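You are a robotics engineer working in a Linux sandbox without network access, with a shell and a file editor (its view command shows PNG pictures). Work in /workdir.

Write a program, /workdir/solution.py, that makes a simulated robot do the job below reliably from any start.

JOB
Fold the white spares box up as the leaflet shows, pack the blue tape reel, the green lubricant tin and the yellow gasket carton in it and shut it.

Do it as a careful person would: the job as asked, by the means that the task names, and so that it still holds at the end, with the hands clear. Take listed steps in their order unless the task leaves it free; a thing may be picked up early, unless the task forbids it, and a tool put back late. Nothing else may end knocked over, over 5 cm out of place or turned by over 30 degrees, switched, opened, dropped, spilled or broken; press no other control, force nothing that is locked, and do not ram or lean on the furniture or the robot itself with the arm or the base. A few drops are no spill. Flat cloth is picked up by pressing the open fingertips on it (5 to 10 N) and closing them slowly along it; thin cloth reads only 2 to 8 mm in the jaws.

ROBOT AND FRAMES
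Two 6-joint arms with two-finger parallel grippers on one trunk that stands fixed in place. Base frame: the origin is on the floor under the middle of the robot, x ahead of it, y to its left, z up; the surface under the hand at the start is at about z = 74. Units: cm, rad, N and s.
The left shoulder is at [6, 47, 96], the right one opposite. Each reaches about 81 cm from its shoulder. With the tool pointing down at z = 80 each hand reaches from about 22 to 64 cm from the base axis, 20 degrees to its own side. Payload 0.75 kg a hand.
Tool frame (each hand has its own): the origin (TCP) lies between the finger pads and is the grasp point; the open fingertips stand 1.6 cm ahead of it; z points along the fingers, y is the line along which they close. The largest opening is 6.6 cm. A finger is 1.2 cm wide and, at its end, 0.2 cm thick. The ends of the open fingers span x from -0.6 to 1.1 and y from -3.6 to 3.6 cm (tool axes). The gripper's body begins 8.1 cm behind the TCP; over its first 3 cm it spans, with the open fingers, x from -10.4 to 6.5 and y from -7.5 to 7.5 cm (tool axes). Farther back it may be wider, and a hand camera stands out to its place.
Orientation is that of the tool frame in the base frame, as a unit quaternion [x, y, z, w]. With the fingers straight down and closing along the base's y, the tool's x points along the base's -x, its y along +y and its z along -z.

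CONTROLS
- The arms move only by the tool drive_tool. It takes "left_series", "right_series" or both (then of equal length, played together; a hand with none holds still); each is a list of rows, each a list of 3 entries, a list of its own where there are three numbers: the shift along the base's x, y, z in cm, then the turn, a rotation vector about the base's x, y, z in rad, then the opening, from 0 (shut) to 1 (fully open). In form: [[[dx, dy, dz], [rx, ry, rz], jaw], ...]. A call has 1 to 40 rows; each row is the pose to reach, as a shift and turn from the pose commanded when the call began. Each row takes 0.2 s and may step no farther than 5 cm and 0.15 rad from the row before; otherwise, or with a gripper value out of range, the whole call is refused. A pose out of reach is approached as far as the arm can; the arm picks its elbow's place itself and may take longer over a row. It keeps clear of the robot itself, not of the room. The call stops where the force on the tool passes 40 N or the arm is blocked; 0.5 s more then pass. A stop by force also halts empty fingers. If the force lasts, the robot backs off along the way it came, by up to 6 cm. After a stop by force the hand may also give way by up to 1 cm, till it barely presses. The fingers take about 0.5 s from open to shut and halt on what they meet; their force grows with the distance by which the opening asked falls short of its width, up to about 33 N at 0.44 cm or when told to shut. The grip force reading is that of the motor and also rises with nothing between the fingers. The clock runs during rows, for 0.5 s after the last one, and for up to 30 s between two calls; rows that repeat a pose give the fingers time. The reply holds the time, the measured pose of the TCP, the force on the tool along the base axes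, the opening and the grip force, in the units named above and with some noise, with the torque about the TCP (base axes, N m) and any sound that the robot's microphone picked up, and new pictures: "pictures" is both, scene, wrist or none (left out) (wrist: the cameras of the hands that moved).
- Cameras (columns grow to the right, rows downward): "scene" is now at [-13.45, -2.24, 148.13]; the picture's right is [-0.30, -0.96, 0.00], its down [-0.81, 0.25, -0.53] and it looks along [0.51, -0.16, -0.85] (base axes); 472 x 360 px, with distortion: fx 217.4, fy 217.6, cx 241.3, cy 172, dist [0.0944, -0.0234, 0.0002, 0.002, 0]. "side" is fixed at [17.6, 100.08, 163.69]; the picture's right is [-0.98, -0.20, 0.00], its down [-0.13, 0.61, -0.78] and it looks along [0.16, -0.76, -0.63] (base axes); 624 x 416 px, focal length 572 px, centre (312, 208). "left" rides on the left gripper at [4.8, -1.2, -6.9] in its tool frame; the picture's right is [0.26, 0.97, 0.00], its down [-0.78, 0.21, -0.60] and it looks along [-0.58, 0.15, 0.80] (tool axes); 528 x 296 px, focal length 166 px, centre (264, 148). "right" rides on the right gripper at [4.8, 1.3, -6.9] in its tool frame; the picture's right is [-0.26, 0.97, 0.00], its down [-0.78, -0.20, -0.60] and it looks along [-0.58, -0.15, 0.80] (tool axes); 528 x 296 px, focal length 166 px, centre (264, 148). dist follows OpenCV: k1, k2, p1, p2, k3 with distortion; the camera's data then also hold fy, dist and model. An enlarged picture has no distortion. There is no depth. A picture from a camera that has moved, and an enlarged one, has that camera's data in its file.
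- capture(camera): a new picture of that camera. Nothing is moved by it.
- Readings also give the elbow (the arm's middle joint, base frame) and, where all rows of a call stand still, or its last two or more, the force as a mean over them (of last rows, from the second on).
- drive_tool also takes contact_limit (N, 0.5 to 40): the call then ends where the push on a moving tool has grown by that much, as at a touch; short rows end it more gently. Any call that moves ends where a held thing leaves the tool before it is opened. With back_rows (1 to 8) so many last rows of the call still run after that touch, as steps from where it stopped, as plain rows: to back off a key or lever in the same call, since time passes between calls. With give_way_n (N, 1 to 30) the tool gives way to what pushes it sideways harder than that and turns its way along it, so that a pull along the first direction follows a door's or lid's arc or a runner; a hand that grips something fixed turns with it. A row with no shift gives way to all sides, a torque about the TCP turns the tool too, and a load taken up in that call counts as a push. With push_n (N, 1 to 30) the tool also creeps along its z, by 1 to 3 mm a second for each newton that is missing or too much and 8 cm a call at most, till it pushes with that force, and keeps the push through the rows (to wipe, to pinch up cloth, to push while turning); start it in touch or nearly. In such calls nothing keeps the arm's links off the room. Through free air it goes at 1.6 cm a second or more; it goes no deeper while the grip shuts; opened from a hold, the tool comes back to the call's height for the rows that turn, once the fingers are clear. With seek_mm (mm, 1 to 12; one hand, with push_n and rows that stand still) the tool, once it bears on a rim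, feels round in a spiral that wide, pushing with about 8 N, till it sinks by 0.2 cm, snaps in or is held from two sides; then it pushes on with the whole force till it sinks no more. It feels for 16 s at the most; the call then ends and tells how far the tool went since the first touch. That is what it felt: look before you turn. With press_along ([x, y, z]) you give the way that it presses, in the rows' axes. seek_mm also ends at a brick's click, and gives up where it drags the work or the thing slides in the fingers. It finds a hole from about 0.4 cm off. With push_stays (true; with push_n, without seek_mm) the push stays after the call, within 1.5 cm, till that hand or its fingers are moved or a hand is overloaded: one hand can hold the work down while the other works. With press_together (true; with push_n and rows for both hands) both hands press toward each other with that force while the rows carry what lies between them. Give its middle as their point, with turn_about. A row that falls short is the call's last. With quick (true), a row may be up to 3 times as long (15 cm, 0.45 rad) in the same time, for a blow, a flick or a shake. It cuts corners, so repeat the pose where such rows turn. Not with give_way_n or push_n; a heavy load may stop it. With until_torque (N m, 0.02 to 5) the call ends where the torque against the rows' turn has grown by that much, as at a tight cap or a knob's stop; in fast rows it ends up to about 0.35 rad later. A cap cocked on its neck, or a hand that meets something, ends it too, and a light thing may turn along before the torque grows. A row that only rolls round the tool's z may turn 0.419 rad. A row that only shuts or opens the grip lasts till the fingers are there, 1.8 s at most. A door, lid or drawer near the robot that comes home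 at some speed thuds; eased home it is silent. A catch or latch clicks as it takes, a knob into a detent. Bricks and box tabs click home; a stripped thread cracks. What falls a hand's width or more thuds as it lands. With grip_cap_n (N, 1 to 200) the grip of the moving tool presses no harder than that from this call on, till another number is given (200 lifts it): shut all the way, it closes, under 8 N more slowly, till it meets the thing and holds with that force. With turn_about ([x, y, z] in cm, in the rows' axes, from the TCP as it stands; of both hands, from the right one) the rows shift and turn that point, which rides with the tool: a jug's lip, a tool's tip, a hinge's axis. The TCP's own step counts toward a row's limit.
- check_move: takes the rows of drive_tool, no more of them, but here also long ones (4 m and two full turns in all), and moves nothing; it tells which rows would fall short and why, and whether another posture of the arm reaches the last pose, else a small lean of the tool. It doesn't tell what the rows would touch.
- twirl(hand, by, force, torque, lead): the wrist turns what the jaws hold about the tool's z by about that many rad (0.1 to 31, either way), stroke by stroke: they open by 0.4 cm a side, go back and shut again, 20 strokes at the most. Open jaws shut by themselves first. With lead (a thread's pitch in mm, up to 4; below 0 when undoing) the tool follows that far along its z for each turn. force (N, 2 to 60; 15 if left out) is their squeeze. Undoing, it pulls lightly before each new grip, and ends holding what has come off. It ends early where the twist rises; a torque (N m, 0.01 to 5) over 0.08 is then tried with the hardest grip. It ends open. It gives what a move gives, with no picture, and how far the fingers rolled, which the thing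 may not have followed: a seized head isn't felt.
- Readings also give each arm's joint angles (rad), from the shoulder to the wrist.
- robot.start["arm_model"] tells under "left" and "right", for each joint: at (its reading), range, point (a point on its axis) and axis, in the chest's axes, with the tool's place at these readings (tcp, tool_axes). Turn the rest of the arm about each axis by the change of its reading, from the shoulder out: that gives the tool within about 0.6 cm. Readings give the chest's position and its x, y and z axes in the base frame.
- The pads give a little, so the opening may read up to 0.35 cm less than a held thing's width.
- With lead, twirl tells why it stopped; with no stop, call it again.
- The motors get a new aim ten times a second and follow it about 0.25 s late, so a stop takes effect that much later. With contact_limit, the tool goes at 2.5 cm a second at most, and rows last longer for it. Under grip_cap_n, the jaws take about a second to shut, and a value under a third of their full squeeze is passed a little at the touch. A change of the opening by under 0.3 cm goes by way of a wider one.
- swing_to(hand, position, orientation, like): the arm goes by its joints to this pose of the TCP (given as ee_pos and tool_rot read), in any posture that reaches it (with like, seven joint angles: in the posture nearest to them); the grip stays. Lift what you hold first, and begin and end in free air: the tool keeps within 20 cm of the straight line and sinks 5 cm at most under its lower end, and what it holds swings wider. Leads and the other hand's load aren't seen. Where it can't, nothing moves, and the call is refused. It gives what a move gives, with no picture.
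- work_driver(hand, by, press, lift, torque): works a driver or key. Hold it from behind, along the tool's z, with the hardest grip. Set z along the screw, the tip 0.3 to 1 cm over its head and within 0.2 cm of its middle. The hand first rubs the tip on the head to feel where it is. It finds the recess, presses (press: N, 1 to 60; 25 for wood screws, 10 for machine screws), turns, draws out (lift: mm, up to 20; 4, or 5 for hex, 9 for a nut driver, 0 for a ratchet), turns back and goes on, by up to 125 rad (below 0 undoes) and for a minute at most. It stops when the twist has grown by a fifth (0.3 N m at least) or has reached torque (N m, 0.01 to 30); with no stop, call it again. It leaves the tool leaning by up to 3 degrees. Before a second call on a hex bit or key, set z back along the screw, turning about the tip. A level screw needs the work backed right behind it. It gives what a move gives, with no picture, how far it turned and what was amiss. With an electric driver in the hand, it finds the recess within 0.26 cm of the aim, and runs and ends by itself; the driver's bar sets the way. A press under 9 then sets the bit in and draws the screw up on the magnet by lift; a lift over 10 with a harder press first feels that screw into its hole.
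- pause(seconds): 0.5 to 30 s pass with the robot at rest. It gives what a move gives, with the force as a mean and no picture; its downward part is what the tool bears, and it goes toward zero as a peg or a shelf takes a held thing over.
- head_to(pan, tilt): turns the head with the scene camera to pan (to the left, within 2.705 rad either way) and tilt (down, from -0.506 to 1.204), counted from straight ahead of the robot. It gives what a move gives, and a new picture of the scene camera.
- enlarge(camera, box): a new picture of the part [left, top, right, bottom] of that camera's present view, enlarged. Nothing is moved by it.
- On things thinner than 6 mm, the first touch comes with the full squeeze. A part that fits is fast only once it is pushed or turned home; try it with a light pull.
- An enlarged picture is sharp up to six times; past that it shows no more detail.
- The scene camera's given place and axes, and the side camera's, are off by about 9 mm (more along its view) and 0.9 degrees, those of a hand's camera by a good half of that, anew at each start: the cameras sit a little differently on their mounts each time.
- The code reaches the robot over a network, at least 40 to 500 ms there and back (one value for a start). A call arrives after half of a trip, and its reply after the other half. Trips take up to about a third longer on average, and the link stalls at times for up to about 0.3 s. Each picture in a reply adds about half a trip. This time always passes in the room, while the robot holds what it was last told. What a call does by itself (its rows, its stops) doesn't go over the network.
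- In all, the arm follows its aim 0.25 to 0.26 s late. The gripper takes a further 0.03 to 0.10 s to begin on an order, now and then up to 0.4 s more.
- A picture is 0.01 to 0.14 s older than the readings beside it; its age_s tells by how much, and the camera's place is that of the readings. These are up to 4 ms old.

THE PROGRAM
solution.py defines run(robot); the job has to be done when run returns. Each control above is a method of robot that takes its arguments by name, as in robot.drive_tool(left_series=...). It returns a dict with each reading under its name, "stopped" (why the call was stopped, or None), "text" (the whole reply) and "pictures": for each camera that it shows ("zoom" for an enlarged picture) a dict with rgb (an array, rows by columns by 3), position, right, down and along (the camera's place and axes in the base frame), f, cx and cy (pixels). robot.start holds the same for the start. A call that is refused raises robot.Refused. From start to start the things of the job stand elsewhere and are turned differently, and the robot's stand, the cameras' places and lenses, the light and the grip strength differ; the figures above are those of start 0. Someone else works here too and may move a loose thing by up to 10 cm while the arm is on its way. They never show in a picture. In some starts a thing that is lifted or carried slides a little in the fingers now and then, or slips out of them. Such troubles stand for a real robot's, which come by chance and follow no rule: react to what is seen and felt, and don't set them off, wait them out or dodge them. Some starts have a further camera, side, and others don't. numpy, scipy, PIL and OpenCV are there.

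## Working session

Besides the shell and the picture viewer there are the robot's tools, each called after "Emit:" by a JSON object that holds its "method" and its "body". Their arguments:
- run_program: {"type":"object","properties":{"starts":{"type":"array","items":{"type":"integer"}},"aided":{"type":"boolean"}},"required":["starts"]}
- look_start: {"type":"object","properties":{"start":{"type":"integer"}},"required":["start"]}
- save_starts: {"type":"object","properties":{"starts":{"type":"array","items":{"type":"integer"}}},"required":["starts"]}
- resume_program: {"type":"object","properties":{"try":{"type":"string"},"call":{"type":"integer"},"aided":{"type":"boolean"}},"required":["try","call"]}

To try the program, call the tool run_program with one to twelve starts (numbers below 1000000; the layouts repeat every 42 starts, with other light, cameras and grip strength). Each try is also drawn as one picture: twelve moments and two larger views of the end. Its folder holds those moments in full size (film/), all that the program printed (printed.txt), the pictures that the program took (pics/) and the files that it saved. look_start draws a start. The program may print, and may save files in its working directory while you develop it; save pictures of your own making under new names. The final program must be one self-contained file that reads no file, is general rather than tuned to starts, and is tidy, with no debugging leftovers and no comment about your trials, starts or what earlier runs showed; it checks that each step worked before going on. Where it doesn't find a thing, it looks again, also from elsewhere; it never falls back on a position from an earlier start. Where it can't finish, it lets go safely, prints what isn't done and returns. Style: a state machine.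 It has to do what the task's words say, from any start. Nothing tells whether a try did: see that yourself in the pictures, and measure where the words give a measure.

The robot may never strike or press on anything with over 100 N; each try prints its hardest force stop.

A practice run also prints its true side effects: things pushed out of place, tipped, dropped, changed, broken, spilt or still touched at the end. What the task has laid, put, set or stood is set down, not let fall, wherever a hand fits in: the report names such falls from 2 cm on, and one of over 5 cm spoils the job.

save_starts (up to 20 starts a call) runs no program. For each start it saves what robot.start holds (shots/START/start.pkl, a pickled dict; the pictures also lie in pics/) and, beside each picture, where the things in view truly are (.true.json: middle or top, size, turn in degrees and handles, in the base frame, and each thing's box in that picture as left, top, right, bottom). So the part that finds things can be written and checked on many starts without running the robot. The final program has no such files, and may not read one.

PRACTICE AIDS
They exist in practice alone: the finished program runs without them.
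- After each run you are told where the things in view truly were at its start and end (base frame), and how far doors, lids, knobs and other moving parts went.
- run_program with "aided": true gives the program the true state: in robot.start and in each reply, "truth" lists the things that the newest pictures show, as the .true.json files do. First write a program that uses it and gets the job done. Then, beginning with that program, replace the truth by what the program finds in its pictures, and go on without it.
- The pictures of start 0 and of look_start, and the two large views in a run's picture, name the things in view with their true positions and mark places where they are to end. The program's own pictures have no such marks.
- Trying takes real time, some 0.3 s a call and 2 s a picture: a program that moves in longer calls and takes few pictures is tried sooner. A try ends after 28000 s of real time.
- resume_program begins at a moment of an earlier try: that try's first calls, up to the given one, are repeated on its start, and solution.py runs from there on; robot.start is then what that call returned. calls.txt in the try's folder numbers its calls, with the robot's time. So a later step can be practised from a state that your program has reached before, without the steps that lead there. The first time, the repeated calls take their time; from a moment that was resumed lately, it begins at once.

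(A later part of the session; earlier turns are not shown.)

```bash
cd /workdir; awk '/== pack/{f=1} /== close/{f=0} f' runs/082_start23/log.txt | grep -v price | cut -c1-240 | head -70; ls runs/082_start23 runs/082_start23/film | head -150 | tr '\n' ' '
```

```text
== pack call 1179 t 2558 real 2643 spot [ 23.6   6.8 -70.1  42.9]
    carry the box right 13.0 [ 0.   -5.58  2.  ] [-0.5   0.   -0.87] (array([35.,  2., -5.,  0.]), 0, 0.5)
 r [ 0.15 -1.73  9.3 ] [ 0.15 -1.13  8.73] goal [ 0.   -1.24  9.32] F [-4.  6. -1.] w 0.83 ff 32.9
 r [13.82  6.49  1.7 ] [13.07  6.84  1.7 ] goal [13.46  6.77  2.  ] F [-5. 12. -3.] w 0.83 ff 33.6
   see 1191 ([34.1, 2.6, 74.1], -4.0, 0) 
== pack call 1191 t 2588 real 2671 spot [34.5  1.8 -4.6  0. ]
   move blue tape reel right 0.6 [ 33.46 -39.97  74.01] -> [29.67  2.82 74.29] spin -0.35 [ 0.  0. -1.]
   thing blue tape reel [ 33.35 -39.89  74.01] [0.15, 0.48, 0.47] err [-1.2   0.18] 0 local [  2.23 -41.68   0.  ]
 r [  2.8  -44.1    0.23] [  1.07 -39.36   0.22] goal [  2.23 -41.68   0.3 ] F [ 1.  1. -2.] w 5.05 ff 9.2
 r [  3.13 -44.1    2.35] [  1.43 -39.34   2.36] goal [  2.21 -41.68   2.3 ] F [ 0. -0.  2.] w 5.05 ff 9.9
 r [-4.94 -1.95  6.1 ] [-4.92  3.05  6.07] goal [-4.85  0.6   6.08] F [-4. -9.  0.] w 5.0 ff 9.6
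 r [-4.66 -1.82  3.04] [-4.66  3.18  3.04] goal [-4.85  0.6   2.88] F [-2. -2. -1.] w 5.0 ff 10.0
 r [-4.79 -1.62  0.94] [-4.82  3.38  0.97] goal [-4.85  0.59  0.58] F [0. 1. 1.] w 5.0 ff 10.0
   thing blue tape reel [30.11  2.6  74.29] [0.16] err [-0.44  0.17] 0 local [-4.39  0.42  0.28]
   see 1210 ([34.1, 2.6, 74.1], -4.0, 0) 
== pack call 1210 t 2623 real 2700 spot [34.5  1.8 -4.6  0. ]
   move green lubricant tin right 0.9 [ 36.63 -30.89  74.01] -> [35.26  1.22 74.29] spin 1.05 [ 0.  0. -1.]
   thing green lubricant tin [ 36.46 -31.01  74.01] [0.05] err [-0.89  0.26] 0 local [  4.62 -32.58   0.  ]
 r [  2.77 -33.78   0.23] [  6.46 -31.63   0.2 ] goal [  4.62 -32.58   0.3 ] F [-1. -0.  2.] w 4.27 ff 9.9
 r [  2.65 -33.63   2.29] [  6.35 -31.51   2.27] goal [  4.61 -32.59   2.3 ] F [ 3.  1. -3.] w 4.27 ff 10.3
 r [ 0.97 -2.56  5.82] [0.96 1.71 5.85] goal [ 0.85 -0.55  6.08] F [ 5.  9. -1.] w 4.27 ff 10.0
 r [ 0.86 -2.64  3.  ] [0.85 1.63 3.  ] goal [ 0.85 -0.55  2.88] F [-5. -9.  2.] w 4.27 ff 10.5
 r [ 0.71 -2.68  0.66] [0.69 1.59 0.64] goal [ 0.84 -0.56  0.58] F [-2. -4.  2.] w 4.27 ff 10.0
   thing green lubricant tin [34.98  0.9  74.29] [0.08] err [-0.27  0.17] 0 local [ 0.6  -0.89  0.28]
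   see 1229 ([34.0, 2.2, 74.1], -5.0, 0) 
== pack call 1229 t 2660 real 2730 spot [34.4  1.4 -4.6  0. ]
   move yellow gasket carton right 2.2 [ 61.82 -32.59  74.01] -> [39.87  1.39 74.29] spin 0.01 [ 0.02  0.21 -0.98]
   thing yellow gasket carton [ 61.88 -32.71  74.01] [0.12, 0.41, 0.38] err [-0.67 -0.05] -2 local [ 30.16 -31.84   0.  ]
 r [ 32.03 -31.78   0.18] [ 27.93 -31.72   0.19] goal [ 30.15 -31.74   0.41] F [-4. -1.  1.] w 4.1 ff 9.5
 r [ 32.28 -31.87   4.25] [ 28.18 -31.8    4.24] goal [ 30.15 -31.74   4.22] F [11.  3. -3.] w 4.1 ff 9.5
 r [7.72 0.62 6.39] [3.62 0.63 6.39] goal [5.5 0.5 6.2] F [-2. -1.  1.] w 4.1 ff 9.4
 r [7.64 0.49 3.03] [3.54 0.49 3.05] goal [5.5  0.5  2.99] F [-0.  1.  1.] w 4.1 ff 10.2
 r [7.65 0.59 1.1 ] [3.56 0.6  1.1 ] goal [5.49 0.49 0.69] F [2. 3. 8.] w 4.09 ff 9.5
   thing yellow gasket carton [40.2   1.21 74.29] [0.08, 0.41, 0.57, 0.37] err [-0.15  0.18] -1 local [5.85 0.24 0.28]
   see 1251 ([35.4, 1.9, 74.1], -3.0, 0) 
== pack call 1251 t 2698 real 2765 spot [35.8  1.1 -2.3  0. ]
runs/082_start23: base.pkl calls.txt ck0000.pkl ck0021.pkl ck0044.pkl ck0069.pkl ck0089.pkl ck0114.pkl ck0137.pkl ck0152.pkl ck0171.pkl ck0201.pkl ck0215.pkl ck0232.pkl ck0250.pkl ck0265.pkl ck0282.pkl ck0299.pkl ck0316.pkl ck0335.pkl ck0353.pkl ck0366.pkl ck0401.pkl ck0410.pkl ck0438.pkl ck0449.pkl ck0476.pkl ck0501.pkl ck0526.pkl ck0553.pkl ck0580.pkl ck0605.pkl ck0632.pkl ck0645.pkl ck0656.pkl ck0668.pkl ck0687.pkl ck0703.pkl ck0722.pkl ck0750.pkl ck0761.pkl ck0804.pkl ck0818.pkl ck0828.pkl ck0867.pkl ck0878.pkl ck0903.pkl ck0914.pkl ck0930.pkl ck0946.pkl ck0962.pkl ck0980.pkl ck0995.pkl ck1014.pkl ck1038.pkl ck1051.pkl ck1065.pkl ck1084.pkl ck1114.pkl ck1130.pkl ck1150.pkl ck1179.pkl ck1191.pkl ck1210.pkl ck1229.pkl ck1251.pkl ck1296.pkl film film.png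 log.txt look0043.pkl look0068.pkl look0088.pkl look0113.pkl look0136.pkl look0151.pkl look0168.pkl look0198.pkl look0214.pkl look0229.pkl look0247.pkl look0262.pkl look0279.pkl look0296.pkl look0313.pkl look0332.pkl look0350.pkl look0365.pkl look0398.pkl look0409.pkl look0435.pkl look0448.pkl look0473.pkl look0498.pkl look0523.pkl look0550.pkl look0577.pkl look0602.pkl look0629.pkl look0644.pkl look0655.pkl look0667.pkl look0684.pkl look0700.pkl look0719.pkl look0747.pkl look0760.pkl look0801.pkl look0817.pkl look0827.pkl look0864.pkl look0877.pkl look0900.pkl look0913.pkl look0927.pkl look0943.pkl look0959.pkl look0977.pkl look0992.pkl look1011.pkl look1035.pkl look1050.pkl look1062.pkl look1081.pkl look1111.pkl look1127.pkl look1147.pkl look1176.pkl look1190.pkl look1209.pkl look1228.pkl look1250.pkl look1293.pkl pics printed.txt solution.py  runs/082_start23/film: 00_0s.png 01_66s.png 02_118s.png 03_249s.png 04_395s.png 05_659s.png 06_914s.png 07_1129s.png 08_1400s.png 09_1913s.png 10_2355s.png 
```

```bash
cd /workdir; ls runs/082_start23/pics | awk -F_ '$1>=1205' | grep png | tr '\n' ' '; cat tools/mont.py; cat tools/dev.py; cat tools/zm.sh
```

```text
1214_zoom.png 1216_zoom.png 1217_left.png 1218_right.png 1242_zoom.png 1245_zoom.png 1246_left.png 1247_right.png 1259_zoom.png 1261_right.png 1277_right.png 1279_zoom.png 1281_right.png 1296_right.png 1298_zoom.png 1300_right.png 1318_right.png 1320_zoom.png 1361_zoom.png 1364_zoom.png 1365_left.png 1366_right.png import sys
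from PIL import Image
out=sys.argv[1]; n=int(sys.argv[2]); sc=float(sys.argv[3]); fs=sys.argv[4:]
ims=[Image.open(f).convert('RGB') for f in fs]
ims=[m.resize((int(m.size[0]*sc),int(m.size[1]*sc)),Image.LANCZOS) for m in ims]
W=max(m.size[0] for m in ims);H=max(m.size[1] for m in ims)
o=Image.new('RGB',(W*n,H*((len(ims)+n-1)//n)))
for i,m in enumerate(ims): o.paste(m,((i%n)*W,(i//n)*H))
o.save(out)
import pickle, os, time, glob, sys, json
for _f in ('head','vision','arm','find','track','calib','work','steps','job'):
    if os.path.exists(f'/workdir/src/{_f}.py'): exec(open(f'/workdir/src/{_f}.py').read())
np.set_printoptions(precision=2,suppress=True,linewidth=200)
def draw(box,view,sc=1.5):
    im=cv2.resize(view.rgb,None,fx=sc,fy=sc,interpolation=cv2.INTER_CUBIC)
    k,w,px,n,t=visible_edges(box,view)
    for p,tt in zip(px,t): cv2.circle(im,tuple(np.round(((p+.5)*sc-.5)*8).astype(int)),9,(255,0,0) if tt else (0,90,255),-1,cv2.LINE_AA,3)
    return im
def sheet(ims,n,out='/tmp/m.png'):
    H=max(i.shape[0] for i in ims);W=max(i.shape[1] for i in ims)
    o=np.zeros((H*((len(ims)+n-1)//n),W*n,3),np.uint8)
    for i,m in enumerate(ims): o[(i//n)*H:(i//n)*H+m.shape[0],(i%n)*W:(i%n)*W+m.shape[1]]=m
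    cv2.imwrite(out,o[...,::-1])
def ld(f): return pickle.load(open(f,'rb'))
def truth0(s):
    seen={}
    for f in glob.glob(f'/workdir/shots/{s}/pics/*.true.json'):
        for t in json.load(open(f))['things']: seen[t['name']]=t
    return seen
#!/bin/bash
# montage of zooms of latest run: cols scale [first last]
d=${RUN:-$(ls -d /workdir/runs/* | sort -V | tail -1)}
python3 /workdir/tools/mont.py /tmp/m.png $1 $2 $(ls $d/pics/*${PAT:-zoom}*.png | sed -n "${3:-1},${4:-99}p")
```

```bash
cd /workdir/runs/082_start23/pics; python3 /workdir/tools/mont.py /tmp/m.png 3 1.0 1277_right.png 1296_right.png 1318_right.png 1298_zoom.png 1320_zoom.png 1364_zoom.png
```

```text
(no output)
```

View /tmp/m.png

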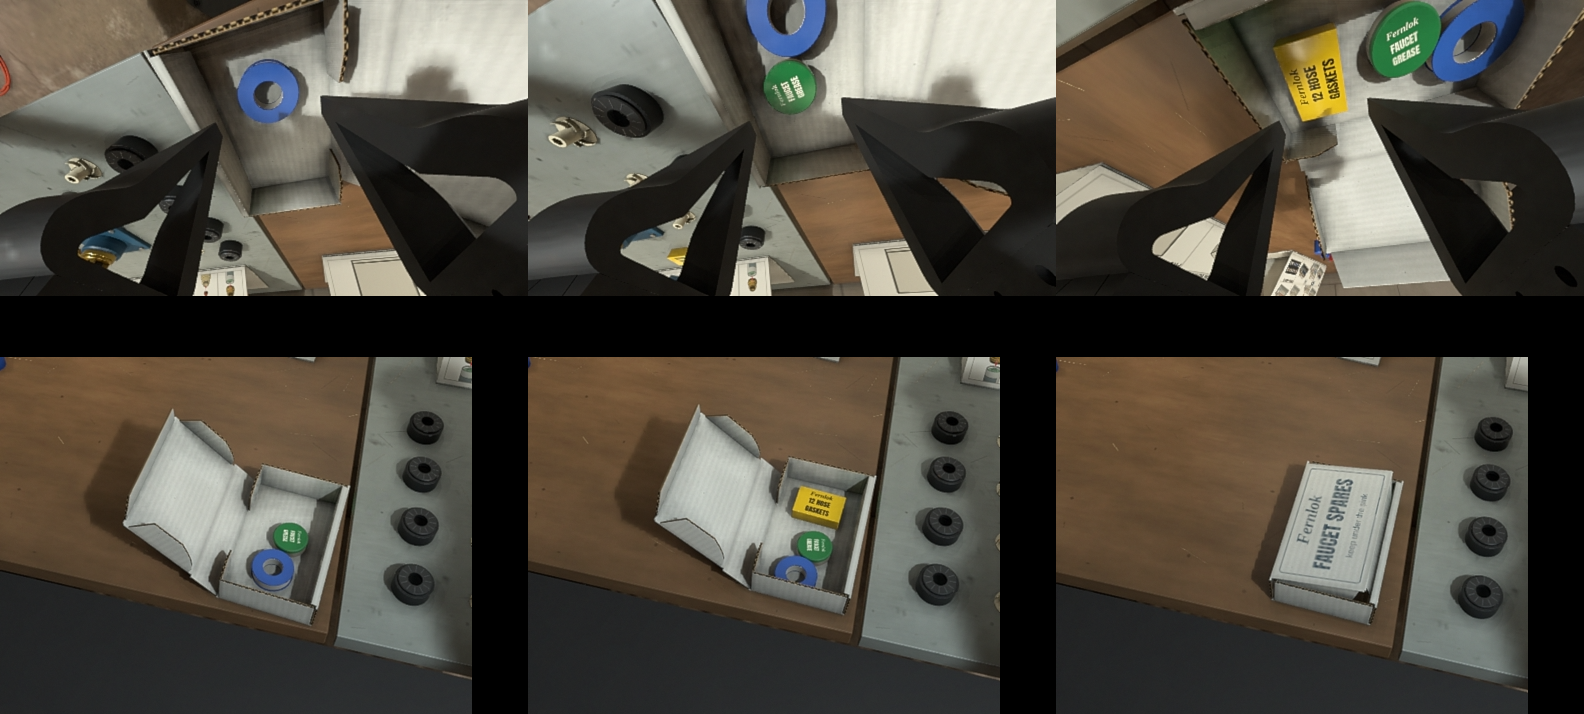

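```bash
cd /workdir; grep -h "STOP" runs/082_start*/log.txt | cut -c1-130 | sed 's/STOP [0-9]*//' | sort | uniq -c | sort -rn | head; awk '/== front/{f=1} /== lid/{f=0} f' runs/082_start0/log.txt | grep -v price | cut -c1-170 | head -60
```

```text
      2     stopped in row 1 (left hand): the force on the tool passed its limit at 40 N (the readings are from after the 
      1 [-9.1  0.9] [-4.5  5.6] [-9.2  0.9] [-4. -3.  1.][-8.7  1.9] [-3.8  6.4] [-8.5  1.8] [-1. -2. -6.][-7.7  2.9] [-3.4  6.9] [-8.1  2
      1 [-9.1  0.9] [-4.5  5.4] [-9.2  0.7] [-4. -4.  2.][-8.7  1.9] [-3.9  6.5] [-8.5  1.9] [ 1. -2. -4.][-7.7  2.9] [-3.3  7.2] [-8.   2
      1 [-9.1  0.8] [-4.5  5.4] [-9.1  0.7] [-2. -4.  2.][-8.7  1.9] [-4.   6.3] [-8.6  1.7] [ 1. -1. -5.][-7.7  2.9] [-3.4  7. ] [-8.2  2
      1 [-9.1  0.7] [-4.8  5. ] [-9.4  0.4] [-3. -4.  2.][-8.7  1.9] [-3.8  6.2] [-8.5  1.6] [ 0. -1. -5.][-7.7  2.9] [-3.2  7.2] [-7.9  2
      1 [-8.2  2.2] [-3.5  6.9] [-8.2  2.3] [-3. -4.  2.][-8.1  2.6] [-3.   7.3] [-7.6  2.7] [ 3.  2. -4.][-7.7  2.9] [-3.   7.5] [-7.6  2
      1 [-8.1  2.2] [-3.6  6.9] [-8.2  2.2] [-3. -5.  3.][-8.1  2.6] [-3.1  7.4] [-7.7  2.7] [ 0. -0. -2.][-7.7  2.9] [-2.9  7.4] [-7.6  2
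      1 [-8.1  2.2] [-3.5  7. ] [-8.2  2.4] [-2. -6.  3.][-8.1  2.7] [-3.1  7.3] [-7.7  2.6] [ 1.  0. -3.][-7.7  2.9] [-2.9  7.5] [-7.6  2
      1 [-8.1  2.2] [-3.4  6.9] [-8.   2.3] [-3. -4.  2.][-8.1  2.7] [-3.   7.3] [-7.7  2.6] [ 3.  1. -6.][-7.7  2.9] [-3.1  7.5] [-7.7  2
      1 [-7.8  2.5] [-3.5  7. ] [-8.2  2.4] [-4. -4.  2.][-7.8  2.9] [-2.9  7.7] [-7.5  3. ] [ 3. -3. -4.][-7.7  2.9] [-2.8  7.8] [-7.5  3
== front call 448 t 955 real 913 spot [33.7  6.9 -1.7  0. ]
    carry the box left 0.3 [9.29 2.5  2.19] [-0.07  0.   -1.  ] (array([35.,  4.,  3.,  0.]), 0, 0.5)
 l [9.4  2.67 2.22] goal [9.29 2.5  2.19] F [-4.  4.  2.] w 0.17 ff 33.2
 l [10.58  0.2   2.23] goal [10.47  0.44  2.19] F [ 5. -3. -0.] w 0.17 ff 33.2
   see 462 ([34.7, 3.2, 74.1], 2.0, 0) 
== front call 462 t 978 real 936 spot [35.   3.7  2.3  0. ]
   pair roll the front wall right [10.3  3.1  7.   3. ] [-3 -1  0] hold [0.   3.4  0.43] [-0.14 -0.65 -0.74] 1.0
[-9.1  0.9] [-4.5  5.6] [-9.2  0.9] [-4. -3.  1.][-8.7  1.9] [-3.8  6.4] [-8.5  1.8] [-1. -2. -6.][-7.7  2.9] [-3.4  6.9] [-8.1  2.3] [ 1. -3. -9.][-6.4  3.4] [-1.8  7.9]
Could not roll the front wall home: it took too much force to roll the front wall
   see 495 ([34.8, 5.7, 74.1], 0.0, 0) sideR 89 earFR 93 earFL 92 front 52 top 49 inner 12
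== front call 495 t 1032 real 987 spot [35.1  6.2 -0.6  0. ]
   pair roll the front wall right [11.9  5.6  5.3  2. ] [-3 -1  6] hold [0.   3.4  0.43] [-0.27 -0.46 -0.85] 1.0
[-8.1  2.2] [-3.6  6.9] [-8.2  2.2] [-3. -5.  3.][-8.1  2.6] [-3.1  7.4] [-7.7  2.7] [ 0. -0. -2.][-7.7  2.9] [-2.9  7.4] [-7.6  2.8] [ 0. -1. -4.][-6.4  3.4] [-1.8  8. ]
Could not roll the front wall home: it took too much force to roll the front wall
   see 528 ([34.4, 5.7, 74.2], -1.0, 0) sideR 92 earFR 90 earFL 89 front 52 top 56 inner 22
== front call 528 t 1095 real 1049 spot [34.7  6.2 -1.1  0. ]
   pair roll the front wall right [11.7  5.4  5.3  1.9] [-3 -1  6] hold [0.   3.4  0.43] [-0.27 -0.46 -0.85] 1.0
[-8.1  2.2] [-3.5  7. ] [-8.2  2.4] [-2. -6.  3.][-8.1  2.7] [-3.1  7.3] [-7.7  2.6] [ 1.  0. -3.][-7.7  2.9] [-2.9  7.5] [-7.6  2.8] [ 0. -1. -5.][-6.4  3.4] [-1.8  7.9]
 r [-2.43 -5.79  1.81] [-2.42 -2.94  2.2 ] goal [-2.43 -4.37  2.01] F [2. 6. 2.] w 2.88 ff 2.6
Could not roll the front wall home: the right hand cannot reach [31.6  1.  76. ]
   see 563 ([34.5, 6.1, 74.2], -1.0, 0) front 52 top 57 inner 22
== front call 563 t 1161 real 1118 spot [34.8  6.6 -0.6  0. ]
   pair roll the front wall right [12.7  6.4  5.3  2. ] [-3 -1  6] hold [0.   3.4  0.43] [-0.27 -0.46 -0.85] 1.0
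[-8.1  2.2] [-3.6  6.9] [-8.2  2.3] [-2. -4.  2.][-8.   2.7] [-3.1  7.3] [-7.7  2.6] [ 1. -1. -5.][-7.7  2.9] [-3.   7.6] [-7.6  2.9] [-1. -1. -4.][-6.4  3.4] [-1.7  8. ]
Could not roll the front wall home: the right hand cannot reach [31.6  1.5 76. ]
   see 601 ([34.8, 8.2, 74.1], 0.0, 0) front 52 top 57 inner 26
== front call 601 t 1232 real 1188 spot [35.1  8.7  0.   0. ]
    carry the box left 0.2 [9.12 2.5  2.19] [ 0.02  0.   -1.  ] (array([35.,  4.,  3.,  0.]), 0, 0.5)
 l [9.16 2.3  2.4 ] goal [9.12 2.5  2.19] F [ 0. -0.  3.] w 0.17 ff 32.9
 l [ 9.02 -1.92  2.4 ] goal [ 8.91 -1.69  2.19] F [ 6. -6.  3.] w 0.17 ff 33.0
   see 615 ([34.7, 3.4, 74.1], 3.0, 0) 
== front call 615 t 1254 real 1209 spot [35.   3.9  2.9  0. ]
   pair roll the front wall right [10.2  3.1  7.   3. ] [-3 -1  0] hold [0.   3.4  0.43] [-0.15 -0.65 -0.74] 1.0
[-8.1  2.2] [-3.4  6.9] [-8.   2.3] [-3. -4.  2.][-8.1  2.7] [-3.   7.3] [-7.7  2.6] [ 3.  1. -6.][-7.7  2.9] [-3.1  7.5] [-7.7  2.8] [ 0. -2. -4.][-6.4  3.4] [-1.8  8.1]
 r [-2.58 -6.11  1.86] [-2.59 -3.45  1.88] goal [-3.   -4.73  1.45] F [-3. -6.  5.] w 2.66 ff 1.6
   SOUND 644 right hand out of reach, approached as far as the arm can: row 9 (row 9: the arm would meet the other arm; short by 0.3 cm and 0.07 rad)
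 r [-2.93 -6.68  1.95] [-2.94 -2.98  1.03] goal [-3.   -5.17  1.74] F [-4. -8.  3.] w 3.81 ff 0.7
   SOUND 645 right hand out of reach, approached as far as the arm can: row 2 (row 2: the arm would meet the other arm; short by 0.5 cm and 0.07 rad)
   SOUND 646 right hand out of reach, approached as far as the arm can: row 2 (row 2: the arm would meet the other arm; short by 0.4 cm and 0.07 rad)
 r [-2.86 -5.69  2.02] [-2.86 -4.4   1.69] goal [-3.   -5.17  1.74] F [-3. -9.  9.] w 1.33 ff 21.7
   SOUND 647 right hand out of reach, approached as far as the arm can: row 1 (row 1: the arm would meet the other arm; short by 0.8 cm and 0.017 rad)
 r [-2.88 -5.43  1.98] [-2.88 -4.29  1.69] goal [-2.86 -5.04  1.86] F [-2. -4.  4.] w 1.17 ff 14.5
 r [-2.9  -5.49  1.93] [-2.9  -4.3   1.63] goal [-2.86 -5.04  1.86] F [-2. -5.  3.] w 1.22 ff 11.2
 r [-2.95 -5.46  1.94] [-2.95 -4.26  1.64] goal [-2.86 -5.04  1.86] F [-1. -2.  3.] w 1.24 ff 8.0
   travel via 1 -1.5 -1.8
   see 658 ([34.8, 4.3, 74.2], 3.0, 0) front 90 top 70 inner 108
== front call 658 t 1323 real 1280 spot [35.1  4.8  2.9  0. ]
== back call 658 t 1323 real 1280 spot [35.1  4.8  2.9  0. ]
    carry the box right 0.1 [ 0.   -5.58  2.  ] [ 0.  0. -1.] (array([ 33.,   3., -30.,   0.]), 0, 0.5)
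 r [ 0.11 -5.56  2.51] [ 0.11 -4.75  2.52] goal [-0.   -5.58  2.  ] F [-1. -1.  3.] w 0.81 ff 33.5
 r [-5.35 -6.38  2.44] [-4.91 -5.7   2.45] goal [-5.18 -6.35  2.  ] F [-1.  1. 10.] w 0.81 ff 33.0
   see 672 ([32.4, 2.3, 74.2], -30.0, 0) 
== back call 672 t 1348 real 1301 spot [ 32.7   2.8 -30.    0. ]
    tip the box left 1.7 [ 0.   -5.58  2.  ] [ 0.  0. -1.] (array([ 32.66,   2.76, -30.  ,  50.  ]), 0.0)
 l [-0.16 -6.05  2.16] goal [-0.   -5.58  2.  ] F [ 0. -1.  3.] w 0.2 ff 33.1
 l [ 0.35 -4.26  5.41] goal [-0.   -4.44  5.46] F [ 7. -4. -3.] w 0.2 ff 32.6
 l [-0.13 -1.9   8.54] goal [-0.   -2.    8.68] F [ 2. -1.  2.] w 0.2 ff 33.1
 l [-0.5   1.37  9.92] goal [-0.    1.4  10.87] F [-5.  0.  3.] w 0.2 ff 32.7
 l [-0.66  5.09  9.95] goal [-0.    4.13 11.64] F [-3.  0.  2.] w 0.2 ff 33.4
 l [-0.11  6.83 11.42] goal [-0.    6.96 11.73] F [-2.  0. -1.] w 0.2 ff 33.6
```

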